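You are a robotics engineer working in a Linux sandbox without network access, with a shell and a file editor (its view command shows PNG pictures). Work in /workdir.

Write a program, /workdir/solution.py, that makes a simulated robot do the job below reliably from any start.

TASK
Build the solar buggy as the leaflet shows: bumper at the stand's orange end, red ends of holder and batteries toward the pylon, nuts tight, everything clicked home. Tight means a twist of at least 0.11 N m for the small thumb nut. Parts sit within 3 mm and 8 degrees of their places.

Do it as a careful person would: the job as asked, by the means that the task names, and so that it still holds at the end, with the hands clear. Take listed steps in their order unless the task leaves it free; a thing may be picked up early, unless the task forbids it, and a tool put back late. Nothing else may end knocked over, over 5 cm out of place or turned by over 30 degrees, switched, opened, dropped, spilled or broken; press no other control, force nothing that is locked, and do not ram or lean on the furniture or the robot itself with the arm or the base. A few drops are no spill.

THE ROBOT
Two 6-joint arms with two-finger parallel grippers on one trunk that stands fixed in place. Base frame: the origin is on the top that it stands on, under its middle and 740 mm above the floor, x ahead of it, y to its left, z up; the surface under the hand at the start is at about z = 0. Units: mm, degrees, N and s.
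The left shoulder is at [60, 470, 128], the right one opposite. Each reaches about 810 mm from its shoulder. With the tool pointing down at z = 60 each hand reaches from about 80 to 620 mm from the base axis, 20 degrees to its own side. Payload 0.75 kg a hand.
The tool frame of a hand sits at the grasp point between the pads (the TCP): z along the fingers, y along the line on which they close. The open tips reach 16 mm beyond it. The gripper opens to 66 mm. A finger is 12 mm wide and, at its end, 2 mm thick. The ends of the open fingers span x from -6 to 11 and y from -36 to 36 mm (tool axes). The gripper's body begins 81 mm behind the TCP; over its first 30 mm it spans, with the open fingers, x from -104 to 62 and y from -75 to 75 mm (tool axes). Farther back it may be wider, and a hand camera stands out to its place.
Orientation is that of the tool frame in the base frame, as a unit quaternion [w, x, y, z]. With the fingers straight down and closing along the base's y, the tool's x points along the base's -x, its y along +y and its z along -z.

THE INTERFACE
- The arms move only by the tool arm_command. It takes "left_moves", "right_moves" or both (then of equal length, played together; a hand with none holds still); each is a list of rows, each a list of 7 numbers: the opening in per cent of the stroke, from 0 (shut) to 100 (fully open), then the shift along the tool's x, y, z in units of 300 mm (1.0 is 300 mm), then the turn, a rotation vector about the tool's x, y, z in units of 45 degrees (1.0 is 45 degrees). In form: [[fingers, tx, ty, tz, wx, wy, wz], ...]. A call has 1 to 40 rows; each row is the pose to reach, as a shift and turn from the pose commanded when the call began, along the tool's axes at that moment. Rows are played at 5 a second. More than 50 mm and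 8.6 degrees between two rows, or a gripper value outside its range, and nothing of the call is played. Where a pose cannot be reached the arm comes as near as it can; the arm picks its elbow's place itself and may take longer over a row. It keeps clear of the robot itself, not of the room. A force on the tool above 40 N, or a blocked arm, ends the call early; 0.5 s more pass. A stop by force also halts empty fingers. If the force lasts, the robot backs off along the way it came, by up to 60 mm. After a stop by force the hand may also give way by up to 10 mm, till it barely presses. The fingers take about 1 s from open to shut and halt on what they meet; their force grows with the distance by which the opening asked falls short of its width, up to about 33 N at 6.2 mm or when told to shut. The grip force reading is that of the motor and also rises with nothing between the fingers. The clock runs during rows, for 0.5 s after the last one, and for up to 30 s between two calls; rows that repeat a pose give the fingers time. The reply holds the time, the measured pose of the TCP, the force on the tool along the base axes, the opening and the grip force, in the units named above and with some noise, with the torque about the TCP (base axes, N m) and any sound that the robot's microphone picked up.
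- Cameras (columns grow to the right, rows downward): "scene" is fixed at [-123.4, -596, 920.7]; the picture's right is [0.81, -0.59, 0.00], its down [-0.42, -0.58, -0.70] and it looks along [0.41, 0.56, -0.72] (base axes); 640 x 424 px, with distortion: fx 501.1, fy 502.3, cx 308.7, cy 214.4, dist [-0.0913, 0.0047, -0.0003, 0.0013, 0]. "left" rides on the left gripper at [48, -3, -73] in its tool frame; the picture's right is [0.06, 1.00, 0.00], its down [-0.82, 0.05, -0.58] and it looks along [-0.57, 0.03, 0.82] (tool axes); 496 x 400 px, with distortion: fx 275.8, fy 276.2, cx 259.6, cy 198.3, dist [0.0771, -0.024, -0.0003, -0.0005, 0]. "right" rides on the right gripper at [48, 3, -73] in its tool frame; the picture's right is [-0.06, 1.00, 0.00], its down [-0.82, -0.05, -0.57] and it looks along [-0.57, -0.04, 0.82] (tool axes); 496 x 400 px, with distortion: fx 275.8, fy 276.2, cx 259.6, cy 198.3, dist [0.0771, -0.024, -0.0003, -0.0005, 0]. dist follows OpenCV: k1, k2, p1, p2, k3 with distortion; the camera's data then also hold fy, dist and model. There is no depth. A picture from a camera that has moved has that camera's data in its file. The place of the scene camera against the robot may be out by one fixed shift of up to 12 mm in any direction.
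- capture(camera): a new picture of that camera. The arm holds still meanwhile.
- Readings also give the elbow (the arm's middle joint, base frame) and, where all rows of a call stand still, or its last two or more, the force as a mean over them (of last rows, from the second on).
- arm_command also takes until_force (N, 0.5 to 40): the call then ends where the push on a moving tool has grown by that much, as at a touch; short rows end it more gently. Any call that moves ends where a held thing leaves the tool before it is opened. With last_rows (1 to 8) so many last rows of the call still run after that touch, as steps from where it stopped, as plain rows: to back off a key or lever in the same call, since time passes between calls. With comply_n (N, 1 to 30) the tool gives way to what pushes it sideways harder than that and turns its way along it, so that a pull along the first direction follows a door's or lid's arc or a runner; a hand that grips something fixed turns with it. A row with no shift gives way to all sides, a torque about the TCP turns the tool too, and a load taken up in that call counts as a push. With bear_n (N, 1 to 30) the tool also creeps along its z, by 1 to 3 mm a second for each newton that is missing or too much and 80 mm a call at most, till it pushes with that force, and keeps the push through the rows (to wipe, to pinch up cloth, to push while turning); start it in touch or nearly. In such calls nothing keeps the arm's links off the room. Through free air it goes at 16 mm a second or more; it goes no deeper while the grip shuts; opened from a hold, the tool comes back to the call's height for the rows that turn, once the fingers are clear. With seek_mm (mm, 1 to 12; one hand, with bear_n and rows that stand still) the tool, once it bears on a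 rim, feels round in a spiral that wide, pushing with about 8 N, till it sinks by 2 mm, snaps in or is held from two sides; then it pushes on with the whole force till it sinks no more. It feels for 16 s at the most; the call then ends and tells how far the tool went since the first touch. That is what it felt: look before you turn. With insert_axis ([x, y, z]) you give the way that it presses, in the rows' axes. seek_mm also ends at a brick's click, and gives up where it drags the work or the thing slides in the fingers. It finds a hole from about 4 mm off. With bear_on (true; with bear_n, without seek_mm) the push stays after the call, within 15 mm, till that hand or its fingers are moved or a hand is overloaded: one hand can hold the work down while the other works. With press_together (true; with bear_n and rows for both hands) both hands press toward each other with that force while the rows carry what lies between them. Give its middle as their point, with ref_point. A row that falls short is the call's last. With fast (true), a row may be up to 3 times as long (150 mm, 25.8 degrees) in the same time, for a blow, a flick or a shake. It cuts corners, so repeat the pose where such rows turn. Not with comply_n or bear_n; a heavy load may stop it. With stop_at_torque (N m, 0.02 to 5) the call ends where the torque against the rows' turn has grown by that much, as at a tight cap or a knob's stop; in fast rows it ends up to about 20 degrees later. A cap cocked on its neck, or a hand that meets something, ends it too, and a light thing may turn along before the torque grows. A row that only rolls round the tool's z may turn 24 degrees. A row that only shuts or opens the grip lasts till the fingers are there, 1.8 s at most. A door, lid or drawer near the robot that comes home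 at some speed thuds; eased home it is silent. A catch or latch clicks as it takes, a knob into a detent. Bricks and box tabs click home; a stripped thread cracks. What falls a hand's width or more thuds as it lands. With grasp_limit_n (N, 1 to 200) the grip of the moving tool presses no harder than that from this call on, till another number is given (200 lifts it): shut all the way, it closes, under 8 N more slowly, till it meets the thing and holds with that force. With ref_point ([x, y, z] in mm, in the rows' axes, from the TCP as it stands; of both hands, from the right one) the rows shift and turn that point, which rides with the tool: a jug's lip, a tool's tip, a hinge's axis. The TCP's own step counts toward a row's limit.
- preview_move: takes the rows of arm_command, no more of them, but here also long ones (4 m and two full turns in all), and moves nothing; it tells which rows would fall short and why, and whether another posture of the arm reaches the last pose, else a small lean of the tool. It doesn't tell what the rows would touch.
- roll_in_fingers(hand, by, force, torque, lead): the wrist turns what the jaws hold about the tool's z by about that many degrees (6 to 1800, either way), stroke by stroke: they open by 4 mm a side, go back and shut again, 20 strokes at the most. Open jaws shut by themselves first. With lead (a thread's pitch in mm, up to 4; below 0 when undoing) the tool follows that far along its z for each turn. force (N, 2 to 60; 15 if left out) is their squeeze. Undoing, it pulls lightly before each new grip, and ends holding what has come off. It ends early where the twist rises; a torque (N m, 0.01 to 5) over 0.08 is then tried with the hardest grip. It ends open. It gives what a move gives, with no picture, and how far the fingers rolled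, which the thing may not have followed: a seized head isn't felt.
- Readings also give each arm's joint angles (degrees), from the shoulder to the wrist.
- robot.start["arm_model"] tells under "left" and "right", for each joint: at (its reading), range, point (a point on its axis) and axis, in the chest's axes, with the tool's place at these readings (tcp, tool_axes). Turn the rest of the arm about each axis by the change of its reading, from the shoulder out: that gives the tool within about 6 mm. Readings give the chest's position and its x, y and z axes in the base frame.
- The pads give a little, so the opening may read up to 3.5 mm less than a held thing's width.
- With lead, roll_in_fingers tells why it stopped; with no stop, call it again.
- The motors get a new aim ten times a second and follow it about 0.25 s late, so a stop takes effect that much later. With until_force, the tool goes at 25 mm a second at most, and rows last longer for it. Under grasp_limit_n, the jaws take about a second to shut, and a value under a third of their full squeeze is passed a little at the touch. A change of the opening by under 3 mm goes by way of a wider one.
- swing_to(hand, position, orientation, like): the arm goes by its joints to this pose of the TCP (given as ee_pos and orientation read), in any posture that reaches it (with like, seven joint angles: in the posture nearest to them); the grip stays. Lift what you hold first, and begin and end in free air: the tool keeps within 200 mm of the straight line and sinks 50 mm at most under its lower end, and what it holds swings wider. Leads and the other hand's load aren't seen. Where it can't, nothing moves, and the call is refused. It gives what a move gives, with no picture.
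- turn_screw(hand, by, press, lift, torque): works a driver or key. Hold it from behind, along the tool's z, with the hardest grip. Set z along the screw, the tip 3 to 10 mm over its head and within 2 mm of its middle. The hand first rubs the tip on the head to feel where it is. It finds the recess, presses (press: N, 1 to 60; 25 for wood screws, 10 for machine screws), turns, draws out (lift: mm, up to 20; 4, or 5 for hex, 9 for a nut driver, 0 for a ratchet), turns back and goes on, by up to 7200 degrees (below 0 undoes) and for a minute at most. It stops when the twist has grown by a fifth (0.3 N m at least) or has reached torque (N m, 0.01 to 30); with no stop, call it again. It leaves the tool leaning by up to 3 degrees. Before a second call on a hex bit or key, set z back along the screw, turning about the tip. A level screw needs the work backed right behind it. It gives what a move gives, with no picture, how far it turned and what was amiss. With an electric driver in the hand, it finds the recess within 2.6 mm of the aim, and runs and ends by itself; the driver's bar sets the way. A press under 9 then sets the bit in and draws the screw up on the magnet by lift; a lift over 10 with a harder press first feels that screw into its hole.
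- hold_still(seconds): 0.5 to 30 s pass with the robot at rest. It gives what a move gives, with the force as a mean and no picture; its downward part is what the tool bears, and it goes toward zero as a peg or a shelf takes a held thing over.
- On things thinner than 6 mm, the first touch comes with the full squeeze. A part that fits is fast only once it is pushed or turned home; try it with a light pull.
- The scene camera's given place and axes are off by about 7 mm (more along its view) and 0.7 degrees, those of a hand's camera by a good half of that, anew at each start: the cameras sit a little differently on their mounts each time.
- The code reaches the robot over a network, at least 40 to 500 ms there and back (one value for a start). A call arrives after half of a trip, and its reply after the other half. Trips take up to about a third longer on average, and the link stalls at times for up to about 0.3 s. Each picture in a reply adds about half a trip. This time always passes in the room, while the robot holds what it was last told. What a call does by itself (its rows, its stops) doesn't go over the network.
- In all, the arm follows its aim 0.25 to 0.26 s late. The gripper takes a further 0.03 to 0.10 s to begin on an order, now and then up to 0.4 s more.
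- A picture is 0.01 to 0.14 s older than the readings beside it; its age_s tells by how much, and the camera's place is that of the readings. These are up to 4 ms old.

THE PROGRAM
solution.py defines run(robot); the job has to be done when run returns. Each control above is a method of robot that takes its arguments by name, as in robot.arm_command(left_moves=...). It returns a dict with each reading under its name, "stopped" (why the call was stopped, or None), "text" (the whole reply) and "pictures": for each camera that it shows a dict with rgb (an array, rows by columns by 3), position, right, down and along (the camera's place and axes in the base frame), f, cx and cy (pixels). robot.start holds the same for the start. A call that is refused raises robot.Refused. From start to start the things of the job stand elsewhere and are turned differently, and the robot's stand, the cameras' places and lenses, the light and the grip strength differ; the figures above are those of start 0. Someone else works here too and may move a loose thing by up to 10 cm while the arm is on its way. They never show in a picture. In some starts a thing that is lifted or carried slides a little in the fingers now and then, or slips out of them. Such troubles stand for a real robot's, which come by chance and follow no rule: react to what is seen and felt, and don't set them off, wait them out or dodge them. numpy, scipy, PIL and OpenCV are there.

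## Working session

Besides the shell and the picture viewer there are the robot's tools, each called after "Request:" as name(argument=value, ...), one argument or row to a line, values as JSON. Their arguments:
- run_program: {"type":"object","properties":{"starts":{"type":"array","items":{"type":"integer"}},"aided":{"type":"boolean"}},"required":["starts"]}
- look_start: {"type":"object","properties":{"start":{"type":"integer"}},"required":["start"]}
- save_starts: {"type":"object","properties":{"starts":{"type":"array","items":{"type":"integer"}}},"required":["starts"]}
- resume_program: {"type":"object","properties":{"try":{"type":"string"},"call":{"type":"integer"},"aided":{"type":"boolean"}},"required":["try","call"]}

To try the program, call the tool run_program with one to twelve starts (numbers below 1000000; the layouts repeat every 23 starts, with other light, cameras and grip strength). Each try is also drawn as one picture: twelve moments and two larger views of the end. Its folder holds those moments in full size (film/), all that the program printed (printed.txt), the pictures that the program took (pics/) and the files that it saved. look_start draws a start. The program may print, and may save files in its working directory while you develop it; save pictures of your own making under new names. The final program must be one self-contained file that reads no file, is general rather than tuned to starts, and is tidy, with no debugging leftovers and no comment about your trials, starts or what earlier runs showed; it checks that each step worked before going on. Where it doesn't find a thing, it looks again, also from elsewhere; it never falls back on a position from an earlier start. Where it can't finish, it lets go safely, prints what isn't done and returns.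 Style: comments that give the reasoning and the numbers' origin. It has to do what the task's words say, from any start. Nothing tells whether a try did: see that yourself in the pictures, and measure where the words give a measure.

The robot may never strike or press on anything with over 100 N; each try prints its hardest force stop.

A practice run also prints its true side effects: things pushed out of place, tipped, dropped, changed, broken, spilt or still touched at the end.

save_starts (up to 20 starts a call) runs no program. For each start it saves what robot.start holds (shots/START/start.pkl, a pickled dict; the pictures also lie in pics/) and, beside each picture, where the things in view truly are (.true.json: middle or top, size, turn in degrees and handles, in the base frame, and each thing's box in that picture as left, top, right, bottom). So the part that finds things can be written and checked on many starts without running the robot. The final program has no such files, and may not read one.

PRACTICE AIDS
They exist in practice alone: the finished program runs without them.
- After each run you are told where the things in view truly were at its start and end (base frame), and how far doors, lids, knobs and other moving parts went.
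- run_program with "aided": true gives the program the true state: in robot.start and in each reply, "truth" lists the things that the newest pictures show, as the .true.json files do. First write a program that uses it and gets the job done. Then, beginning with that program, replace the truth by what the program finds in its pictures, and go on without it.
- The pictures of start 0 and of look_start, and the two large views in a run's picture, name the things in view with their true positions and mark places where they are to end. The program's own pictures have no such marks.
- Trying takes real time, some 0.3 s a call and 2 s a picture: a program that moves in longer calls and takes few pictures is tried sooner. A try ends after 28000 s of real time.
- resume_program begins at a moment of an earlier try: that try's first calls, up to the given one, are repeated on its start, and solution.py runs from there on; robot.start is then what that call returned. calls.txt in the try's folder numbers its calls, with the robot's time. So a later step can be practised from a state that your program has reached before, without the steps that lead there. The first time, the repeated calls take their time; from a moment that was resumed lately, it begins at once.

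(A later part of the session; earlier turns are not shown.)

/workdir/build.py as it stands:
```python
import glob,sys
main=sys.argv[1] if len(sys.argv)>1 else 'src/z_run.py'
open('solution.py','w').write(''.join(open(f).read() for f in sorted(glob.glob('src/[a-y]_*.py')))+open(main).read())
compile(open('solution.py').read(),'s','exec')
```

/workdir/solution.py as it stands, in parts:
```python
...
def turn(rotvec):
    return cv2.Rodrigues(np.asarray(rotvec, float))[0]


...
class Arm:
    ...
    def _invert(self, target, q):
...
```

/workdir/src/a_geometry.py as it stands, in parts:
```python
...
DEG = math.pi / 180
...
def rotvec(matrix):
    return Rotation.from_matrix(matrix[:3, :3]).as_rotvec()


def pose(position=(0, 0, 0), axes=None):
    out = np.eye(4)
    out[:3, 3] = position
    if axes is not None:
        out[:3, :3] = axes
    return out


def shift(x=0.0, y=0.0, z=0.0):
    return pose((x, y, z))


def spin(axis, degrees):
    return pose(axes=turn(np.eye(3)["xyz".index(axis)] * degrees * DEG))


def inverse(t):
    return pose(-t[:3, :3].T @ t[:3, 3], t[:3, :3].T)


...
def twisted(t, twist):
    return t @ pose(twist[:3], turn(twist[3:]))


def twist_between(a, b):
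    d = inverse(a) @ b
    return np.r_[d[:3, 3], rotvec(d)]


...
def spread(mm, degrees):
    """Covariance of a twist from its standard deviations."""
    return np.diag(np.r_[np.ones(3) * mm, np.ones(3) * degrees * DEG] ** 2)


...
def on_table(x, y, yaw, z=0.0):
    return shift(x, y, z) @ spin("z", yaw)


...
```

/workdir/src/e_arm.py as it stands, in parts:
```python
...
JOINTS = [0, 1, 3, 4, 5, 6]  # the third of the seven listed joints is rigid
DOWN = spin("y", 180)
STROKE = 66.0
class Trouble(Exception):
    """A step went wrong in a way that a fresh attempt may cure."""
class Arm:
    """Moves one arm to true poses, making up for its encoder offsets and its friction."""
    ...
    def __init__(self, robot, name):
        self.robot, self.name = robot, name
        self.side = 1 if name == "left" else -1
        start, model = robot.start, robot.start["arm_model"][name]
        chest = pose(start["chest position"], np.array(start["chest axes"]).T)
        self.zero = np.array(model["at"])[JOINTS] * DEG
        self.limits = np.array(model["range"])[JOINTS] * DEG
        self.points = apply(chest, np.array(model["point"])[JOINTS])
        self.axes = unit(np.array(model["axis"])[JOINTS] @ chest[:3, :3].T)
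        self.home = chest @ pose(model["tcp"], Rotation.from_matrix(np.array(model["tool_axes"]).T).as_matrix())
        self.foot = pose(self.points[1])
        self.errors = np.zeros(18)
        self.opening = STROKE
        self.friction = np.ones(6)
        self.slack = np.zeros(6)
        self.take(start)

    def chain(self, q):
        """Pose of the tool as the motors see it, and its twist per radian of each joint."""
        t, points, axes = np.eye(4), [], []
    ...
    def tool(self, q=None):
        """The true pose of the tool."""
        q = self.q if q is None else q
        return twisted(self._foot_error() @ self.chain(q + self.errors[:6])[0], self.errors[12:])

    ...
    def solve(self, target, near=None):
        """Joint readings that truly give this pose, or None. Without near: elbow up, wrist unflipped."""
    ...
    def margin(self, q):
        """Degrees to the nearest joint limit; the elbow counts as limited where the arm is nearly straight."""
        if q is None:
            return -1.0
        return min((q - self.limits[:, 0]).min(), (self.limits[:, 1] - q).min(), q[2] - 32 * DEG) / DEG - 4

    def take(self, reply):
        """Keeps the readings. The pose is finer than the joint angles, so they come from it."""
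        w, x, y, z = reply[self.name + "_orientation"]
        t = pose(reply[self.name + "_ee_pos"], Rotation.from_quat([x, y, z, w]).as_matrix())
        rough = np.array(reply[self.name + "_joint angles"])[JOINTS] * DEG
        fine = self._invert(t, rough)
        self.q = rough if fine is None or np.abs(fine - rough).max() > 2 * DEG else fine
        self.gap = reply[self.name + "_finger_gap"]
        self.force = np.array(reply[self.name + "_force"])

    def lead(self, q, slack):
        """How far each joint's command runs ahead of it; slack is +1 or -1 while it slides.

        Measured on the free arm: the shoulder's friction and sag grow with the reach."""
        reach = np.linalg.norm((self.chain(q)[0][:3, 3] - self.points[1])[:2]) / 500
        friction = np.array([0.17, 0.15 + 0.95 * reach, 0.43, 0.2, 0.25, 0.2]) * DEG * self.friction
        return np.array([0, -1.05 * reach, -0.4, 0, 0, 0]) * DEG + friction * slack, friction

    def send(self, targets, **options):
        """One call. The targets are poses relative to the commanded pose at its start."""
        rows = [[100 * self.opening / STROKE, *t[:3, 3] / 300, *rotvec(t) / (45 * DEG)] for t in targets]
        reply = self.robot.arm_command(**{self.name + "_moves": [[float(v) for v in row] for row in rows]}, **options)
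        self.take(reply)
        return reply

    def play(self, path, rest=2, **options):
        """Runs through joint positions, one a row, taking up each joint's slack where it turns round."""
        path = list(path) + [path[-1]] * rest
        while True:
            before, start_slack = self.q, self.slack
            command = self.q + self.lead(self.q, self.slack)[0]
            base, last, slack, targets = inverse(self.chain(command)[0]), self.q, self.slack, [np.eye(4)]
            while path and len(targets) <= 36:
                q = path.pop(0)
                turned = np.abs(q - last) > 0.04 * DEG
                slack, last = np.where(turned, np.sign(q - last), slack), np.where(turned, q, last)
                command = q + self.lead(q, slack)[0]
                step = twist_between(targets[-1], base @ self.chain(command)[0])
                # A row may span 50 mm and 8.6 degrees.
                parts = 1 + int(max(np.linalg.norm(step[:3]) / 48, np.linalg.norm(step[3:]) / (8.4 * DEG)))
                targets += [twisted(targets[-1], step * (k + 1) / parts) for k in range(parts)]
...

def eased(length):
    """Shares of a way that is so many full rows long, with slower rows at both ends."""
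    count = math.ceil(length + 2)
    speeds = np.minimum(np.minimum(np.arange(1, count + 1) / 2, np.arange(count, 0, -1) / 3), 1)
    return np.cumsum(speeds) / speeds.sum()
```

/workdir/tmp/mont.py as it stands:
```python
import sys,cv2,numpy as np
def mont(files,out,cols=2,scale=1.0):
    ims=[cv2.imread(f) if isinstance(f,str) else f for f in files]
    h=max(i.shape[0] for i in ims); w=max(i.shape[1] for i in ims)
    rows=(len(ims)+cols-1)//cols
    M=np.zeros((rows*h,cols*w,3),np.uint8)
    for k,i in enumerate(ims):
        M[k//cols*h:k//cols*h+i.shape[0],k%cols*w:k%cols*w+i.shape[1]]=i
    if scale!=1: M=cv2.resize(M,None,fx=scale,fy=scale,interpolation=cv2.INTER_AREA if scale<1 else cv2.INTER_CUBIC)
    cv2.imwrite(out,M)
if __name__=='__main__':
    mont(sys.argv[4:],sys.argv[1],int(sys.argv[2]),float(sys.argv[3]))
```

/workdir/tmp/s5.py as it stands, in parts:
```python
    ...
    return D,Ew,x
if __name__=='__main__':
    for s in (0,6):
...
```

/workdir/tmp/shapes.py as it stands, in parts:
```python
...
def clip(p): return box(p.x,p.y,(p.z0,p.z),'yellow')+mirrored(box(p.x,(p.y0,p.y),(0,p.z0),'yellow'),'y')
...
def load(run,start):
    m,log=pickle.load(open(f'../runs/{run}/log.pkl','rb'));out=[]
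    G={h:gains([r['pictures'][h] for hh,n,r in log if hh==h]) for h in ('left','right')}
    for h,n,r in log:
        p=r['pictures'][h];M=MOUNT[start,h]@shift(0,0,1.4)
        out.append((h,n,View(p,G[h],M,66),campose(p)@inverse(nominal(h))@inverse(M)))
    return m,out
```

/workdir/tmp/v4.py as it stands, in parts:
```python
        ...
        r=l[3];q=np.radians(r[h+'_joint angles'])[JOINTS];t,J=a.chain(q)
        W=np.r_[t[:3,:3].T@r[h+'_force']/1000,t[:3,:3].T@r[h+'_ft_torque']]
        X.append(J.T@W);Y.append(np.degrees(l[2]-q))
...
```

```bash
cd /workdir && python3 - <<'E'
s=open('src/e_arm.py').read()
a=s.index('    def take(self, reply):');b=s.index('def eased(')
new='''    def take(self, reply):
        """Keeps the readings. Joint angles come in steps of 0.1 degree; the pose reading refines them."""
        w, x, y, z = reply[self.name + "_orientation"]
        read = pose(reply[self.name + "_ee_pos"], Rotation.from_quat([x, y, z, w]).as_matrix())
        rough = np.array(reply[self.name + "_joint angles"])[JOINTS] * DEG
        t, rows = self.chain(rough)
        weighted = rows.T @ np.linalg.inv(spread(0.1, 0.06))
        self.q = rough + np.linalg.solve(weighted @ rows + np.eye(6) / (0.03 * DEG) ** 2,
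                                         weighted @ twist_between(t, read))
        self.gap = reply[self.name + "_finger_gap"]
        self.force = np.array(reply[self.name + "_force"])

    def lead(self, q, sliding):
        """How far each joint's command runs ahead of it while it slides forward (+1) or back (-1).

        Measured on the free arm: the shoulder's friction and sag grow with the reach."""
        reach = np.linalg.norm((self.chain(q)[0][:3, 3] - self.points[1])[:2]) / 500
        friction = np.array([0.11, 0.1 + 0.8 * reach, 0.3, 0.12, 0.08, 0.17])
        return (np.array([0, -1.1 * reach, -0.4, 0, 0, 0]) + friction * sliding) * DEG

    def send(self, targets, **options):
        """One call. The targets are poses relative to the commanded pose at its start."""
        rows = [[100 * self.opening / STROKE, *t[:3, 3] / 300, *rotvec(t) / (45 * DEG)] for t in targets]
        reply = self.robot.arm_command(**{self.name + "_moves": [[float(v) for v in row] for row in rows]}, **options)
        self.take(reply)
        return reply

    def play(self, path, rest=2, **options):
        """Runs through joint positions, one a row, taking up each joint's friction where it turns round."""
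        path, last = list(path) + [path[-1]] * rest, self.q
        while True:
            base, targets = inverse(self.chain(self.aim)[0]), [np.eye(4)]
            while path and len(targets) <= 36:
                q = path.pop(0)
                turned = np.abs(q - last) > 0.1 * DEG
                self.sliding, last = np.where(turned, np.sign(q - last), self.sliding), np.where(turned, q, last)
                self.aim = q + self.lead(q, self.sliding)
                step = twist_between(targets[-1], base @ self.chain(self.aim)[0])
                # A row may span 50 mm and 8.6 degrees.
                parts = 1 + int(max(np.linalg.norm(step[:3]) / 48, np.linalg.norm(step[3:]) / (8.4 * DEG)))
                targets += [twisted(targets[-1], step * (k + 1) / parts) for k in range(parts)]
            reply = self.send(targets[1:41], **options)
            if reply["stopped"] or not path:
                self.aim = self.q + np.clip(self.aim - self.q, self.lead(self.q, -1.5), self.lead(self.q, 1.5))
                return reply

    def glide(self, q, **options):
        """To a joint position, easing in and out so that the soft joints don't overshoot."""
        marks = [self.chain(self.q + (q - self.q) * k / 4)[0] for k in range(5)]
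        steps = np.array([twist_between(a, b) for a, b in zip(marks, marks[1:])])
        length = max(np.linalg.norm(steps[:, :3], axis=1).sum() / 40, np.linalg.norm(steps[:, 3:], axis=1).sum() / (7.5 * DEG))
        return self.play([self.q + (q - self.q) * share for share in eased(length)], **options)

    def straight(self, start, target, speed):
        """Joint positions along a straight way to a true pose, up to speed mm apart."""
        here = self.tool(start)
        whole = twist_between(here, target)
        path = [start]
        for share in eased(max(np.linalg.norm(whole[:3]) / speed, np.linalg.norm(whole[3:]) / (6 * DEG))):
            path.append(self.solve(twisted(here, whole * share), path[-1]))
            if path[-1] is None or self.margin(path[-1]) < min(-3.0, self.margin(start) - 0.5):
                raise Trouble("a straight move leaves the %s arm's reach" % self.name)
        return path[1:]

    def line(self, target, speed=20.0, **options):
        return self.play(self.straight(self.q, target, speed), **options)

    def settle(self, target, way=(0, 0, -1), within=0.4, tries=6):
        """Comes to rest at the target, heading along way.

        The joints stick and slip, so small corrections miss. Each one is therefore made with a
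        run-up that has all joints sliding in the same sense every time."""
        goal = self.solve(target, self.q)
        back = self.solve(shift(*-8 * np.array(way)) @ target, self.q)
        if goal is None or back is None:
            raise Trouble("a pose is beyond the %s arm's reach" % self.name)
        sense = np.where(np.abs(goal - back) > 0.15 * DEG, np.sign(goal - back), 1)
        run_up = sense * np.maximum(np.abs(goal - back), np.array([0.4, 0.4, 0.6, 0.5, 0.6, 0.6]) * DEG)
        for attempt in range(tries):
            start = [self.q + (goal - run_up - self.q) * share for share in (0.5, 1, 1)]
            self.play(start + [goal - run_up * share for share in (0.75, 0.5, 0.3, 0.15, 0.05, 0)])
            expected = self.q + self.lead(self.q, sense)
            self.aim += (expected - self.aim) * (1.0, 0.7, 0.5)[min(attempt, 2)]
            off = self.tool()[:3, 3] - target[:3, 3]
            along = off @ way
            if np.linalg.norm(off - along * np.array(way)) < within * (1 + 0.15 * attempt) and abs(along) < 1.5:
                return

    def grip(self, opening, **options):
        self.opening = float(np.clip(opening, 0, STROKE))
        return self.send([np.eye(4)] * 3, **options)


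'''
s=s[:a]+new+s[b:]
s=s.replace('''        self.friction = np.ones(6)
        self.slack = np.zeros(6)
        self.take(start)
''','''        self.take(start)
        self.sliding = np.zeros(6)
        self.aim = self.q + self.lead(self.q, self.sliding)
''')
open('src/e_arm.py','w').write(s)
E
cat > exp/survey.py <<'E'

import pickle,time
def run(robot):
    np.set_printoptions(precision=2,suppress=True,linewidth=200)
    t0=time.time()
    arms=[Arm(robot,n) for n in ('left','right')];log=[];err=[]
    def go(a,x,y,z,yaw,tilt=0):
        q=a.solve(on_table(x,a.side*y,a.side*yaw,z)@spin('y',tilt)@DOWN)
        assert a.margin(q)>0,(x,y,z,yaw,tilt)
        r=a.glide(q)
        if r['stopped']:print(r['stopped'])
    for a in arms:
        a.take(robot.hold_still(seconds=0.5)); go(a,260,340,240,0)
    for a in arms:
        a.take(robot.hold_still(seconds=0.5))
        for v in ((260,400,240,0,5),(130,210,250,0,5),(270,200,250,0,5),(400,230,250,0,5),(490,330,240,0,-8),(420,380,240,70,0),(420,300,230,-80,5),(380,150,210,-90,5),(230,170,230,-90,5),(300,90,190,-150,0),(200,330,220,-100,10),(260,340,240,0,0)):
            go(a,*v)
            if v[0]!=260 or v[1]!=340: log.append((a.name,a.q.copy(),robot.capture(camera=a.name)['pictures'][a.name]))
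    a=arms[1];rng=np.random.default_rng(0)
    for x,y in ((330,20),(250,-200),(450,-150)):
      go(a,x,-y,140,0)
      for k in range(2):
        T=shift(*(np.array([x,y,125])+rng.uniform(-1,1,3)*[2,2,3]))@DOWN
        n=robot.hold_still(seconds=.5)['time_s'];a.settle(T);e0=a.tool()[:3,3]-T[:3,3];n=robot.hold_still(seconds=.5)['time_s']-n
        T=shift(z=-6)@T;a.line(T,2.5);e1=a.tool()[:3,3]-T[:3,3]
        T=shift(z=-12)@T;a.line(T,2.5);e2=a.tool()[:3,3]-T[:3,3]
        err.append(np.r_[n/3,e0,e1,e2])
    pickle.dump(({k:v for k,v in robot.start.items() if k!='pictures'},log,err),open('log.pkl','wb'))
    print('t',round(time.time()-t0))
E
python3 build.py exp/survey.py; cd tmp; cat fake.py; python3 - <<'E'
from core import *
from fake import *
st=pickle.load(open('../shots/0/start.pkl','rb'))
class R: start=st
a=Arm(R,'left')
for v in ((200,330,220,-100,10),):
    x,y,z,yaw,tilt=v;print(a.margin(a.solve(on_table(x,a.side*y,a.side*yaw,z)@spin('y',tilt)@DOWN)))
E
```

```text
from core import *
class Fake:
    def __init__(s,k): s.start=pickle.load(open(f'{os.path.dirname(os.path.abspath(__file__))}/../shots/{k}/start.pkl','rb')) if isinstance(k,int) else k
26.47033263958633
```

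Request:
run_program(
  starts=[0,1,2,3,4,5,6,7,8,9],
)

```text
start 0: the program crashed; ended at 103 s after 52 calls; force stops 0; side effects: none; picture: runs/012_start0/film.png
truly, at the start (base frame, mm): buggy chassis middle [131.0, -4.0, 28.0], turned -107.0 degrees; wheel axle middle [457.0, -68.0, 22.0], turned 79.0 degrees; wheel axle middle [236.0, 334.0, 22.0], turned 5.0 degrees; panel spacer middle [381.0, -124.0, 18.0], turned -143.0 degrees; panel spacer middle [363.0, -348.0, 18.0], turned 139.0 degrees; roof panel middle [475.0, -174.0, 14.0], turned -101.0 degrees; buggy motor middle [310.0, -315.0, 8.0], turned -155.0 degrees; axle keeper middle [239.0, 150.0, 5.0], turned -107.0 degrees; axle keeper middle [463.0, 408.0, 5.0], turned -172.0 degrees; bumper middle [392.0, 253.0, 7.0], turned -142.0 degrees; twin cell holder middle [485.0, 143.0, 9.0], turned 113.0 degrees; solar battery middle [470.0, 45.0, 7.0], turned -18.0 degrees; solar battery middle [351.0, 157.0, 7.0], turned -68.0 degrees; switch block middle [529.0, -280.0, 9.0], turned -120.0 degrees; small thumb nut middle [261.0, -95.0, 7.0], turned -117.0 degrees; small thumb nut middle [371.0, -201.0, 7.0], turned -34.0 degrees
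truly, at the end (base frame, mm): buggy chassis middle [131.0, -4.0, 28.0], turned -107.0 degrees; wheel axle middle [457.0, -68.0, 22.0], turned 79.0 degrees; wheel axle middle [236.0, 334.0, 22.0], turned 5.0 degrees; panel spacer middle [381.0, -124.0, 18.0], turned -143.0 degrees; panel spacer middle [363.0, -348.0, 18.0], turned 139.0 degrees; roof panel middle [475.0, -174.0, 14.0], turned -101.0 degrees; buggy motor middle [310.0, -315.0, 8.0], turned -155.0 degrees; axle keeper middle [239.0, 150.0, 5.0], turned -107.0 degrees; axle keeper middle [463.0, 408.0, 5.0], turned -172.0 degrees; bumper middle [392.0, 253.0, 7.0], turned -142.0 degrees; twin cell holder middle [485.0, 143.0, 9.0], turned 113.0 degrees; solar battery middle [470.0, 45.0, 7.0], turned -18.0 degrees; solar battery middle [351.0, 157.0, 7.0], turned -68.0 degrees; switch block middle [529.0, -280.0, 9.0], turned -120.0 degrees; small thumb nut middle [261.0, -95.0, 7.0], turned -117.0 degrees; small thumb nut middle [371.0, -201.0, 7.0], turned -34.0 degrees
Traceback (most recent call last):
  File "solution.py", line 662, in run
    go(a,x,-y,140,0)
    ~~^^^^^^^^^^^^^^
  File "solution.py", line 650, in go
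    assert a.margin(q)>0,(x,y,z,yaw,tilt)
           ^^^^^^^^^^^^^
AssertionError: (330, -20, 140, 0, 0)

start 1: the program crashed; ended at 83 s after 52 calls; force stops 0; side effects: none; picture: runs/012_start1/film.png
truly, at the start (base frame, mm): buggy chassis middle [449.0, 7.0, 28.0], turned -103.0 degrees; wheel axle middle [157.0, -133.0, 22.0], turned -82.0 degrees; wheel axle middle [304.0, 239.0, 22.0], turned 166.0 degrees; panel spacer middle [477.0, -365.0, 18.0], turned 167.0 degrees; panel spacer middle [228.0, -270.0, 18.0], turned -127.0 degrees; roof panel middle [485.0, -182.0, 14.0], turned -87.0 degrees; buggy motor middle [273.0, -277.0, 8.0], turned 169.0 degrees; axle keeper middle [209.0, -41.0, 5.0], turned -32.0 degrees; axle keeper middle [598.0, 244.0, 5.0], turned -84.0 degrees; bumper middle [378.0, 266.0, 7.0], turned -139.0 degrees; twin cell holder middle [478.0, 184.0, 9.0], turned -88.0 degrees; solar battery middle [662.0, 305.0, 7.0], turned 37.0 degrees; solar battery middle [257.0, 59.0, 7.0], turned 113.0 degrees; switch block middle [591.0, -260.0, 9.0], turned 88.0 degrees; small thumb nut middle [287.0, -185.0, 7.0], turned 142.0 degrees; small thumb nut middle [259.0, -129.0, 7.0], turned -133.0 degrees
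truly, at the end (base frame, mm): buggy chassis middle [449.0, 7.0, 28.0], turned -103.0 degrees; wheel axle middle [157.0, -133.0, 22.0], turned -82.0 degrees; wheel axle middle [304.0, 239.0, 22.0], turned 166.0 degrees; panel spacer middle [477.0, -365.0, 18.0], turned 167.0 degrees; panel spacer middle [228.0, -270.0, 18.0], turned -127.0 degrees; roof panel middle [485.0, -182.0, 14.0], turned -87.0 degrees; buggy motor middle [273.0, -277.0, 8.0], turned 169.0 degrees; axle keeper middle [209.0, -41.0, 5.0], turned -32.0 degrees; axle keeper middle [598.0, 244.0, 5.0], turned -84.0 degrees; bumper middle [378.0, 266.0, 7.0], turned -139.0 degrees; twin cell holder middle [478.0, 184.0, 9.0], turned -88.0 degrees; solar battery middle [662.0, 305.0, 7.0], turned 37.0 degrees; solar battery middle [257.0, 59.0, 7.0], turned 113.0 degrees; switch block middle [591.0, -260.0, 9.0], turned 88.0 degrees; small thumb nut middle [287.0, -185.0, 7.0], turned 142.0 degrees; small thumb nut middle [259.0, -129.0, 7.0], turned -133.0 degrees
Traceback (most recent call last):
  File "solution.py", line 662, in run
    go(a,x,-y,140,0)
    ~~^^^^^^^^^^^^^^
  File "solution.py", line 650, in go
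    assert a.margin(q)>0,(x,y,z,yaw,tilt)
           ^^^^^^^^^^^^^
AssertionError: (330, -20, 140, 0, 0)

start 2: the program crashed; ended at 85 s after 52 calls; force stops 0; side effects: none; picture: runs/012_start2/film.png
truly, at the start (base frame, mm): buggy chassis middle [397.0, 23.0, 28.0], turned -89.0 degrees; wheel axle middle [250.0, 204.0, 22.0], turned -55.0 degrees; wheel axle middle [84.0, 263.0, 22.0], turned 97.0 degrees; panel spacer middle [215.0, -131.0, 18.0], turned -77.0 degrees; panel spacer middle [390.0, -268.0, 18.0], turned 128.0 degrees; roof panel middle [442.0, -172.0, 14.0], turned -88.0 degrees; buggy motor middle [375.0, -184.0, 8.0], turned 177.0 degrees; axle keeper middle [86.0, 45.0, 5.0], turned -107.0 degrees; axle keeper middle [564.0, 254.0, 5.0], turned -41.0 degrees; bumper middle [367.0, 262.0, 7.0], turned -176.0 degrees; twin cell holder middle [440.0, 190.0, 9.0], turned -90.0 degrees; solar battery middle [491.0, 244.0, 7.0], turned 93.0 degrees; solar battery middle [210.0, 37.0, 7.0], turned 8.0 degrees; switch block middle [120.0, -90.0, 9.0], turned -74.0 degrees; small thumb nut middle [226.0, -181.0, 7.0], turned -36.0 degrees; small thumb nut middle [222.0, -254.0, 7.0], turned -157.0 degrees
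truly, at the end (base frame, mm): buggy chassis middle [397.0, 23.0, 28.0], turned -89.0 degrees; wheel axle middle [250.0, 204.0, 22.0], turned -55.0 degrees; wheel axle middle [84.0, 263.0, 22.0], turned 97.0 degrees; panel spacer middle [215.0, -131.0, 18.0], turned -77.0 degrees; panel spacer middle [390.0, -268.0, 18.0], turned 128.0 degrees; roof panel middle [442.0, -172.0, 14.0], turned -88.0 degrees; buggy motor middle [375.0, -184.0, 8.0], turned 177.0 degrees; axle keeper middle [86.0, 45.0, 5.0], turned -107.0 degrees; axle keeper middle [564.0, 254.0, 5.0], turned -41.0 degrees; bumper middle [367.0, 262.0, 7.0], turned -176.0 degrees; twin cell holder middle [440.0, 190.0, 9.0], turned -90.0 degrees; solar battery middle [491.0, 244.0, 7.0], turned 93.0 degrees; solar battery middle [210.0, 37.0, 7.0], turned 8.0 degrees; switch block middle [120.0, -90.0, 9.0], turned -74.0 degrees; small thumb nut middle [226.0, -181.0, 7.0], turned -36.0 degrees; small thumb nut middle [222.0, -254.0, 7.0], turned -157.0 degrees
Traceback (most recent call last):
  File "solution.py", line 662, in run
    go(a,x,-y,140,0)
    ~~^^^^^^^^^^^^^^
  File "solution.py", line 650, in go
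    assert a.margin(q)>0,(x,y,z,yaw,tilt)
           ^^^^^^^^^^^^^
AssertionError: (330, -20, 140, 0, 0)

start 3: the program crashed; ended at 82 s after 52 calls; force stops 0; side effects: none; picture: runs/012_start3/film.png
truly, at the start (base frame, mm): buggy chassis middle [206.0, -108.0, 28.0], turned -90.0 degrees; wheel axle middle [427.0, -36.0, 22.0], turned -95.0 degrees; wheel axle middle [188.0, 209.0, 22.0], turned -65.0 degrees; panel spacer middle [192.0, -283.0, 18.0], turned 176.0 degrees; panel spacer middle [368.0, -469.0, 18.0], turned 171.0 degrees; roof panel middle [486.0, -224.0, 14.0], turned -86.0 degrees; buggy motor middle [358.0, -355.0, 8.0], turned 172.0 degrees; axle keeper middle [226.0, 112.0, 5.0], turned -92.0 degrees; axle keeper middle [546.0, 316.0, 5.0], turned -119.0 degrees; bumper middle [319.0, 216.0, 7.0], turned -127.0 degrees; twin cell holder middle [614.0, 224.0, 9.0], turned -168.0 degrees; solar battery middle [406.0, 145.0, 7.0], turned 32.0 degrees; solar battery middle [474.0, 81.0, 7.0], turned 77.0 degrees; switch block middle [264.0, -258.0, 9.0], turned -92.0 degrees; small thumb nut middle [360.0, -227.0, 7.0], turned -74.0 degrees; small thumb nut middle [312.0, -271.0, 7.0], turned -54.0 degrees
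truly, at the end (base frame, mm): buggy chassis middle [206.0, -108.0, 28.0], turned -90.0 degrees; wheel axle middle [427.0, -36.0, 22.0], turned -95.0 degrees; wheel axle middle [188.0, 209.0, 22.0], turned -65.0 degrees; panel spacer middle [192.0, -283.0, 18.0], turned 176.0 degrees; panel spacer middle [368.0, -469.0, 18.0], turned 171.0 degrees; roof panel middle [486.0, -224.0, 14.0], turned -86.0 degrees; buggy motor middle [358.0, -355.0, 8.0], turned 172.0 degrees; axle keeper middle [226.0, 112.0, 5.0], turned -92.0 degrees; axle keeper middle [546.0, 316.0, 5.0], turned -119.0 degrees; bumper middle [319.0, 216.0, 7.0], turned -127.0 degrees; twin cell holder middle [614.0, 224.0, 9.0], turned -168.0 degrees; solar battery middle [406.0, 145.0, 7.0], turned 32.0 degrees; solar battery middle [474.0, 81.0, 7.0], turned 77.0 degrees; switch block middle [264.0, -258.0, 9.0], turned -92.0 degrees; small thumb nut middle [360.0, -227.0, 7.0], turned -74.0 degrees; small thumb nut middle [312.0, -271.0, 7.0], turned -54.0 degrees
Traceback (most recent call last):
  File "solution.py", line 662, in run
    go(a,x,-y,140,0)
    ~~^^^^^^^^^^^^^^
  File "solution.py", line 650, in go
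    assert a.margin(q)>0,(x,y,z,yaw,tilt)
           ^^^^^^^^^^^^^
AssertionError: (330, -20, 140, 0, 0)

start 4: the program crashed; ended at 80 s after 52 calls; force stops 0; side effects: none; picture: runs/012_start4/film.png
truly, at the start (base frame, mm): buggy chassis middle [470.0, -26.0, 28.0], turned -83.0 degrees; wheel axle middle [289.0, 147.0, 22.0], turned -93.0 degrees; wheel axle middle [193.0, 51.0, 22.0], turned 23.0 degrees; panel spacer middle [273.0, -239.0, 18.0], turned 61.0 degrees; panel spacer middle [214.0, -74.0, 18.0], turned 158.0 degrees; roof panel middle [466.0, -216.0, 14.0], turned -88.0 degrees; buggy motor middle [303.0, -348.0, 8.0], turned -145.0 degrees; axle keeper middle [561.0, 324.0, 5.0], turned -164.0 degrees; axle keeper middle [157.0, 161.0, 5.0], turned -101.0 degrees; bumper middle [333.0, 216.0, 7.0], turned -65.0 degrees; twin cell holder middle [665.0, 190.0, 9.0], turned -8.0 degrees; solar battery middle [384.0, 58.0, 7.0], turned 134.0 degrees; solar battery middle [497.0, 364.0, 7.0], turned -90.0 degrees; switch block middle [223.0, -131.0, 9.0], turned 13.0 degrees; small thumb nut middle [375.0, -201.0, 7.0], turned 142.0 degrees; small thumb nut middle [355.0, -340.0, 7.0], turned -100.0 degrees
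truly, at the end (base frame, mm): buggy chassis middle [470.0, -26.0, 28.0], turned -83.0 degrees; wheel axle middle [289.0, 147.0, 22.0], turned -93.0 degrees; wheel axle middle [193.0, 51.0, 22.0], turned 23.0 degrees; panel spacer middle [273.0, -239.0, 18.0], turned 61.0 degrees; panel spacer middle [214.0, -74.0, 18.0], turned 158.0 degrees; roof panel middle [466.0, -216.0, 14.0], turned -88.0 degrees; buggy motor middle [303.0, -348.0, 8.0], turned -145.0 degrees; axle keeper middle [561.0, 324.0, 5.0], turned -164.0 degrees; axle keeper middle [157.0, 161.0, 5.0], turned -101.0 degrees; bumper middle [333.0, 216.0, 7.0], turned -65.0 degrees; twin cell holder middle [665.0, 190.0, 9.0], turned -8.0 degrees; solar battery middle [384.0, 58.0, 7.0], turned 134.0 degrees; solar battery middle [497.0, 364.0, 7.0], turned -90.0 degrees; switch block middle [223.0, -131.0, 9.0], turned 13.0 degrees; small thumb nut middle [375.0, -201.0, 7.0], turned 142.0 degrees; small thumb nut middle [355.0, -340.0, 7.0], turned -100.0 degrees
Traceback (most recent call last):
  File "solution.py", line 662, in run
    go(a,x,-y,140,0)
    ~~^^^^^^^^^^^^^^
  File "solution.py", line 650, in go
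    assert a.margin(q)>0,(x,y,z,yaw,tilt)
           ^^^^^^^^^^^^^
AssertionError: (330, -20, 140, 0, 0)

start 5: the program crashed; ended at 80 s after 52 calls; force stops 0; side effects: none; picture: runs/012_start5/film.png
truly, at the start (base frame, mm): buggy chassis middle [471.0, 47.0, 28.0], turned -85.0 degrees; wheel axle middle [235.0, 3.0, 22.0], turned 150.0 degrees; panel spacer middle [267.0, -322.0, 18.0], turned 59.0 degrees; panel spacer middle [240.0, -230.0, 18.0], turned 174.0 degrees; roof panel middle [485.0, -138.0, 14.0], turned -90.0 degrees; buggy motor middle [389.0, -258.0, 8.0], turned 177.0 degrees; axle keeper middle [503.0, 423.0, 5.0], turned 35.0 degrees; axle keeper middle [291.0, 335.0, 5.0], turned -40.0 degrees; bumper middle [385.0, 276.0, 7.0], turned -105.0 degrees; twin cell holder middle [492.0, 230.0, 9.0], turned -103.0 degrees; solar battery middle [369.0, 212.0, 7.0], turned -152.0 degrees; solar battery middle [273.0, 246.0, 7.0], turned 74.0 degrees; switch block middle [349.0, -147.0, 9.0], turned 99.0 degrees; small thumb nut middle [378.0, -194.0, 7.0], turned -135.0 degrees; small thumb nut middle [280.0, -243.0, 7.0], turned -86.0 degrees; motor pylon middle [282.0, -171.0, 34.0], turned 61.0 degrees
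truly, at the end (base frame, mm): buggy chassis middle [471.0, 47.0, 28.0], turned -85.0 degrees; wheel axle middle [235.0, 3.0, 22.0], turned 150.0 degrees; wheel axle middle [142.0, 148.0, 22.0], turned -158.0 degrees; panel spacer middle [267.0, -322.0, 18.0], turned 59.0 degrees; panel spacer middle [240.0, -230.0, 18.0], turned 174.0 degrees; roof panel middle [485.0, -138.0, 14.0], turned -90.0 degrees; buggy motor middle [389.0, -258.0, 8.0], turned 177.0 degrees; axle keeper middle [291.0, 335.0, 5.0], turned -40.0 degrees; bumper middle [385.0, 276.0, 7.0], turned -105.0 degrees; twin cell holder middle [492.0, 230.0, 9.0], turned -103.0 degrees; solar battery middle [369.0, 212.0, 7.0], turned -152.0 degrees; solar battery middle [273.0, 246.0, 7.0], turned 74.0 degrees; switch block middle [349.0, -147.0, 9.0], turned 99.0 degrees; small thumb nut middle [378.0, -194.0, 7.0], turned -135.0 degrees; small thumb nut middle [280.0, -243.0, 7.0], turned -86.0 degrees; motor pylon middle [282.0, -171.0, 34.0], turned 61.0 degrees
Traceback (most recent call last):
  File "solution.py", line 662, in run
    go(a,x,-y,140,0)
    ~~^^^^^^^^^^^^^^
  File "solution.py", line 650, in go
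    assert a.margin(q)>0,(x,y,z,yaw,tilt)
           ^^^^^^^^^^^^^
AssertionError: (330, -20, 140, 0, 0)

start 6: the program crashed; ended at 82 s after 52 calls; force stops 0; side effects: none; picture: runs/012_start6/film.png
truly, at the start (base frame, mm): buggy chassis middle [427.0, -81.0, 28.0], turned -92.0 degrees; wheel axle middle [104.0, -146.0, 22.0], turned -61.0 degrees; wheel axle middle [151.0, -10.0, 22.0], turned -85.0 degrees; panel spacer middle [224.0, -144.0, 18.0], turned 165.0 degrees; panel spacer middle [501.0, -400.0, 18.0], turned 87.0 degrees; roof panel middle [435.0, -288.0, 14.0], turned -90.0 degrees; buggy motor middle [272.0, -340.0, 8.0], turned 153.0 degrees; axle keeper middle [433.0, 307.0, 5.0], turned -143.0 degrees; axle keeper middle [346.0, 87.0, 5.0], turned -151.0 degrees; bumper middle [221.0, 128.0, 7.0], turned 22.0 degrees; twin cell holder middle [431.0, 95.0, 9.0], turned -118.0 degrees; solar battery middle [359.0, -53.0, 7.0], turned -116.0 degrees; solar battery middle [273.0, 89.0, 7.0], turned -119.0 degrees; switch block middle [149.0, -282.0, 9.0], turned -111.0 degrees; small thumb nut middle [194.0, -267.0, 7.0], turned -128.0 degrees; small thumb nut middle [196.0, -319.0, 7.0], turned 165.0 degrees
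truly, at the end (base frame, mm): buggy chassis middle [427.0, -81.0, 28.0], turned -92.0 degrees; wheel axle middle [104.0, -146.0, 22.0], turned -61.0 degrees; wheel axle middle [151.0, -10.0, 22.0], turned -85.0 degrees; panel spacer middle [224.0, -144.0, 18.0], turned 165.0 degrees; panel spacer middle [501.0, -400.0, 18.0], turned 87.0 degrees; roof panel middle [435.0, -288.0, 14.0], turned -90.0 degrees; buggy motor middle [272.0, -340.0, 8.0], turned 153.0 degrees; axle keeper middle [433.0, 307.0, 5.0], turned -143.0 degrees; axle keeper middle [346.0, 87.0, 5.0], turned -151.0 degrees; bumper middle [221.0, 128.0, 7.0], turned 22.0 degrees; twin cell holder middle [431.0, 95.0, 9.0], turned -118.0 degrees; solar battery middle [359.0, -53.0, 7.0], turned -116.0 degrees; solar battery middle [273.0, 89.0, 7.0], turned -119.0 degrees; switch block middle [149.0, -282.0, 9.0], turned -111.0 degrees; small thumb nut middle [194.0, -267.0, 7.0], turned -128.0 degrees; small thumb nut middle [196.0, -319.0, 7.0], turned 165.0 degrees
Traceback (most recent call last):
  File "solution.py", line 662, in run
    go(a,x,-y,140,0)
    ~~^^^^^^^^^^^^^^
  File "solution.py", line 650, in go
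    assert a.margin(q)>0,(x,y,z,yaw,tilt)
           ^^^^^^^^^^^^^
AssertionError: (330, -20, 140, 0, 0)

start 7: the program crashed; ended at 86 s after 52 calls; force stops 0; side effects: none; picture: runs/012_start7/film.png
truly, at the start (base frame, mm): buggy chassis middle [444.0, 67.0, 28.0], turned -96.0 degrees; wheel axle middle [213.0, 73.0, 22.0], turned 140.0 degrees; wheel axle middle [266.0, 361.0, 22.0], turned -5.0 degrees; panel spacer middle [524.0, -203.0, 18.0], turned -175.0 degrees; panel spacer middle [363.0, -273.0, 18.0], turned 64.0 degrees; roof panel middle [465.0, -168.0, 14.0], turned -92.0 degrees; buggy motor middle [287.0, -90.0, 8.0], turned -149.0 degrees; axle keeper middle [132.0, 306.0, 5.0], turned -145.0 degrees; axle keeper middle [646.0, 338.0, 5.0], turned -110.0 degrees; bumper middle [479.0, 280.0, 7.0], turned -60.0 degrees; twin cell holder middle [376.0, 265.0, 9.0], turned -74.0 degrees; solar battery middle [394.0, 370.0, 7.0], turned 86.0 degrees; solar battery middle [509.0, 170.0, 7.0], turned -88.0 degrees; switch block middle [216.0, -39.0, 9.0], turned 7.0 degrees; small thumb nut middle [297.0, -147.0, 7.0], turned 137.0 degrees; small thumb nut middle [397.0, -232.0, 7.0], turned -32.0 degrees
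truly, at the end (base frame, mm): buggy chassis middle [444.0, 67.0, 28.0], turned -96.0 degrees; wheel axle middle [213.0, 73.0, 22.0], turned 140.0 degrees; wheel axle middle [266.0, 361.0, 22.0], turned -5.0 degrees; panel spacer middle [524.0, -203.0, 18.0], turned -175.0 degrees; panel spacer middle [363.0, -273.0, 18.0], turned 64.0 degrees; roof panel middle [465.0, -168.0, 14.0], turned -92.0 degrees; buggy motor middle [287.0, -90.0, 8.0], turned -149.0 degrees; axle keeper middle [132.0, 306.0, 5.0], turned -145.0 degrees; axle keeper middle [646.0, 338.0, 5.0], turned -110.0 degrees; bumper middle [479.0, 280.0, 7.0], turned -60.0 degrees; twin cell holder middle [376.0, 265.0, 9.0], turned -74.0 degrees; solar battery middle [394.0, 370.0, 7.0], turned 86.0 degrees; switch block middle [216.0, -39.0, 9.0], turned 7.0 degrees; small thumb nut middle [297.0, -147.0, 7.0], turned 137.0 degrees; small thumb nut middle [397.0, -232.0, 7.0], turned -32.0 degrees; motor pylon middle [367.0, -137.0, 34.0], turned 38.0 degrees
Traceback (most recent call last):
  File "solution.py", line 662, in run
    go(a,x,-y,140,0)
    ~~^^^^^^^^^^^^^^
  File "solution.py", line 650, in go
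    assert a.margin(q)>0,(x,y,z,yaw,tilt)
           ^^^^^^^^^^^^^
AssertionError: (330, -20, 140, 0, 0)

start 8: the program crashed; ended at 90 s after 52 calls; force stops 0; side effects: none; picture: runs/012_start8/film.png
truly, at the start (base frame, mm): buggy chassis middle [438.0, -101.0, 28.0], turned -95.0 degrees; wheel axle middle [180.0, -164.0, 22.0], turned 49.0 degrees; wheel axle middle [233.0, 47.0, 22.0], turned -27.0 degrees; panel spacer middle [332.0, -150.0, 18.0], turned 46.0 degrees; panel spacer middle [235.0, -301.0, 18.0], turned 177.0 degrees; roof panel middle [443.0, -295.0, 14.0], turned -96.0 degrees; buggy motor middle [367.0, -293.0, 8.0], turned 151.0 degrees; axle keeper middle [113.0, 111.0, 5.0], turned 5.0 degrees; axle keeper middle [78.0, -92.0, 5.0], turned 137.0 degrees; bumper middle [239.0, 145.0, 7.0], turned -157.0 degrees; twin cell holder middle [367.0, 98.0, 9.0], turned -96.0 degrees; solar battery middle [420.0, 260.0, 7.0], turned -7.0 degrees; solar battery middle [529.0, 210.0, 7.0], turned -152.0 degrees; switch block middle [210.0, -437.0, 9.0], turned -131.0 degrees; small thumb nut middle [283.0, -295.0, 7.0], turned -146.0 degrees; small thumb nut middle [300.0, -463.0, 7.0], turned -172.0 degrees
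truly, at the end (base frame, mm): buggy chassis middle [438.0, -101.0, 28.0], turned -95.0 degrees; wheel axle middle [180.0, -164.0, 22.0], turned 49.0 degrees; wheel axle middle [233.0, 47.0, 22.0], turned -27.0 degrees; panel spacer middle [332.0, -150.0, 18.0], turned 46.0 degrees; panel spacer middle [235.0, -301.0, 18.0], turned 177.0 degrees; roof panel middle [443.0, -295.0, 14.0], turned -96.0 degrees; buggy motor middle [367.0, -293.0, 8.0], turned 151.0 degrees; axle keeper middle [113.0, 111.0, 5.0], turned 5.0 degrees; axle keeper middle [78.0, -92.0, 5.0], turned 137.0 degrees; bumper middle [239.0, 145.0, 7.0], turned -157.0 degrees; twin cell holder middle [367.0, 98.0, 9.0], turned -96.0 degrees; solar battery middle [420.0, 260.0, 7.0], turned -7.0 degrees; switch block middle [210.0, -437.0, 9.0], turned -131.0 degrees; small thumb nut middle [283.0, -295.0, 7.0], turned -146.0 degrees; small thumb nut middle [300.0, -463.0, 7.0], turned -172.0 degrees; motor pylon middle [267.0, -350.0, 34.0], turned 170.0 degrees
Traceback (most recent call last):
  File "solution.py", line 662, in run
    go(a,x,-y,140,0)
    ~~^^^^^^^^^^^^^^
  File "solution.py", line 650, in go
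    assert a.margin(q)>0,(x,y,z,yaw,tilt)
           ^^^^^^^^^^^^^
AssertionError: (330, -20, 140, 0, 0)

start 9: the program crashed; ended at 80 s after 52 calls; force stops 0; side effects: none; picture: runs/012_start9/film.png
truly, at the start (base frame, mm): buggy chassis middle [455.0, -10.0, 28.0], turned -90.0 degrees; wheel axle middle [175.0, 138.0, 22.0], turned -105.0 degrees; wheel axle middle [503.0, 166.0, 22.0], turned 173.0 degrees; panel spacer middle [527.0, -308.0, 18.0], turned -2.0 degrees; panel spacer middle [263.0, 145.0, 18.0], turned 54.0 degrees; roof panel middle [500.0, -220.0, 14.0], turned -89.0 degrees; buggy motor middle [411.0, -290.0, 8.0], turned 175.0 degrees; axle keeper middle [232.0, -75.0, 5.0], turned 109.0 degrees; axle keeper middle [391.0, 328.0, 5.0], turned 90.0 degrees; bumper middle [336.0, 263.0, 7.0], turned -24.0 degrees; twin cell holder middle [423.0, 175.0, 9.0], turned 111.0 degrees; solar battery middle [392.0, 89.0, 7.0], turned -50.0 degrees; solar battery middle [561.0, 360.0, 7.0], turned 114.0 degrees; switch block middle [177.0, -204.0, 9.0], turned 19.0 degrees; small thumb nut middle [226.0, -127.0, 7.0], turned -153.0 degrees; small thumb nut middle [273.0, -160.0, 7.0], turned -153.0 degrees
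truly, at the end (base frame, mm): buggy chassis middle [455.0, -10.0, 28.0], turned -90.0 degrees; wheel axle middle [175.0, 138.0, 22.0], turned -105.0 degrees; wheel axle middle [503.0, 166.0, 22.0], turned 173.0 degrees; panel spacer middle [527.0, -308.0, 18.0], turned -2.0 degrees; panel spacer middle [263.0, 145.0, 18.0], turned 54.0 degrees; roof panel middle [500.0, -220.0, 14.0], turned -89.0 degrees; buggy motor middle [411.0, -290.0, 8.0], turned 175.0 degrees; axle keeper middle [232.0, -75.0, 5.0], turned 109.0 degrees; axle keeper middle [391.0, 328.0, 5.0], turned 90.0 degrees; bumper middle [336.0, 263.0, 7.0], turned -24.0 degrees; twin cell holder middle [423.0, 175.0, 9.0], turned 111.0 degrees; solar battery middle [392.0, 89.0, 7.0], turned -50.0 degrees; solar battery middle [561.0, 360.0, 7.0], turned 114.0 degrees; switch block middle [177.0, -204.0, 9.0], turned 19.0 degrees; small thumb nut middle [226.0, -127.0, 7.0], turned -153.0 degrees; small thumb nut middle [273.0, -160.0, 7.0], turned -153.0 degrees
Traceback (most recent call last):
  File "solution.py", line 662, in run
    go(a,x,-y,140,0)
    ~~^^^^^^^^^^^^^^
  File "solution.py", line 650, in go
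    assert a.margin(q)>0,(x,y,z,yaw,tilt)
           ^^^^^^^^^^^^^
AssertionError: (330, -20, 140, 0, 0)
```

```bash
cd /workdir && ls runs/012_start0/pics | head -12; cat runs/012_start0/pics/004_left.json 2>/dev/null | head -c 900; ls runs/012_start0; sed -n 1,8p runs/012_start0/calls.txt | cut -c1-200
cat > tmp/fake.py <<'E'
from core import *
class Fake:
    """kinematic stand-in: checks rows and reach, renders nothing"""
    class Refused(Exception): pass
    def __init__(s,k):
        s.start=pickle.load(open(f'{os.path.dirname(os.path.abspath(__file__))}/../shots/{k}/start.pkl','rb')) if isinstance(k,int) else k
        s.arms={n:Arm(s,n) for n in ('left','right')};s.t=0;s.calls=0;s.gap={'left':66.,'right':66.}
    def reply(s):
        r={'stopped':None,'time_s':s.t,'text':''}
        for n,a in s.arms.items():
            q=a.q-a.lead(a.q,0)*0.3;t=a.chain(q)[0];qq=Rotation.from_matrix(t[:3,:3]).as_quat()
            r.update({n+'_ee_pos':t[:3,3],n+'_orientation':[qq[3],*qq[:3]],n+'_joint angles':np.insert(np.degrees(q),2,0),n+'_finger_gap':s.gap[n],n+'_force':[0,0,0],n+'_mean force':[0,0,0],n+'_grip_force':0,n+'_ft_torque':[0,0,0]})
        return r
    def hold_still(s,seconds): s.t+=seconds;return s.reply()
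    def capture(s,camera): return {'pictures':{camera:s.start['pictures'][camera]}}
    def arm_command(s,left_moves=None,right_moves=None,**o):
        s.calls+=1
        for n,rows in (('left',left_moves),('right',right_moves)):
            if rows is None: continue
            assert 1<=len(rows)<=40
            a=s.arms[n];T=a.chain(a.q)[0];last=np.eye(4)
            for r in rows:
                d=pose(np.array(r[1:4])*300,turn(np.array(r[4:])*45*DEG));tw=twist_between(last,d);last=d
                assert np.linalg.norm(tw[:3])<=50 and np.linalg.norm(tw[3:])<=8.6*DEG and 0<=r[0]<=100,tw
                a.q=a._invert(T@d,a.q);assert a.q is not None
                assert (a.q>a.limits[:,0]).all() and (a.q<a.limits[:,1]).all(),np.degrees(a.q)
            s.t+=.2*len(rows)+.7;s.gap[n]=r[0]*.66
        return s.reply()
if __name__=='__main__':
    os.chdir('/tmp');exec(open('/workdir/solution.py').read());f=Fake(int(sys.argv[1]) if len(sys.argv)>1 else 0);run(f);print('dry run ok',f.calls,round(f.t))
E
sed -i 's/((330,20),(250,-200),(450,-150))/((330,-20),(250,-200),(450,-170))/' exp/survey.py; python3 build.py exp/survey.py; python3 tmp/fake.py
```

```text
000_left.json
000_left.png
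000_right.json
000_right.png
000_scene.json
000_scene.png
009_left.json
009_left.png
011_left.json
011_left.png
014_left.json
014_left.png
calls.txt
film
film.png
pics
printed.txt
solution.py
1 1.2 s hold_still
2 4.2 s arm_command
3 5.6 s hold_still
4 8.5 s arm_command
5 9.9 s hold_still
6 12.1 s arm_command
7 12.4 s capture
8 15.8 s arm_command
t 1
dry run ok 49 144
```

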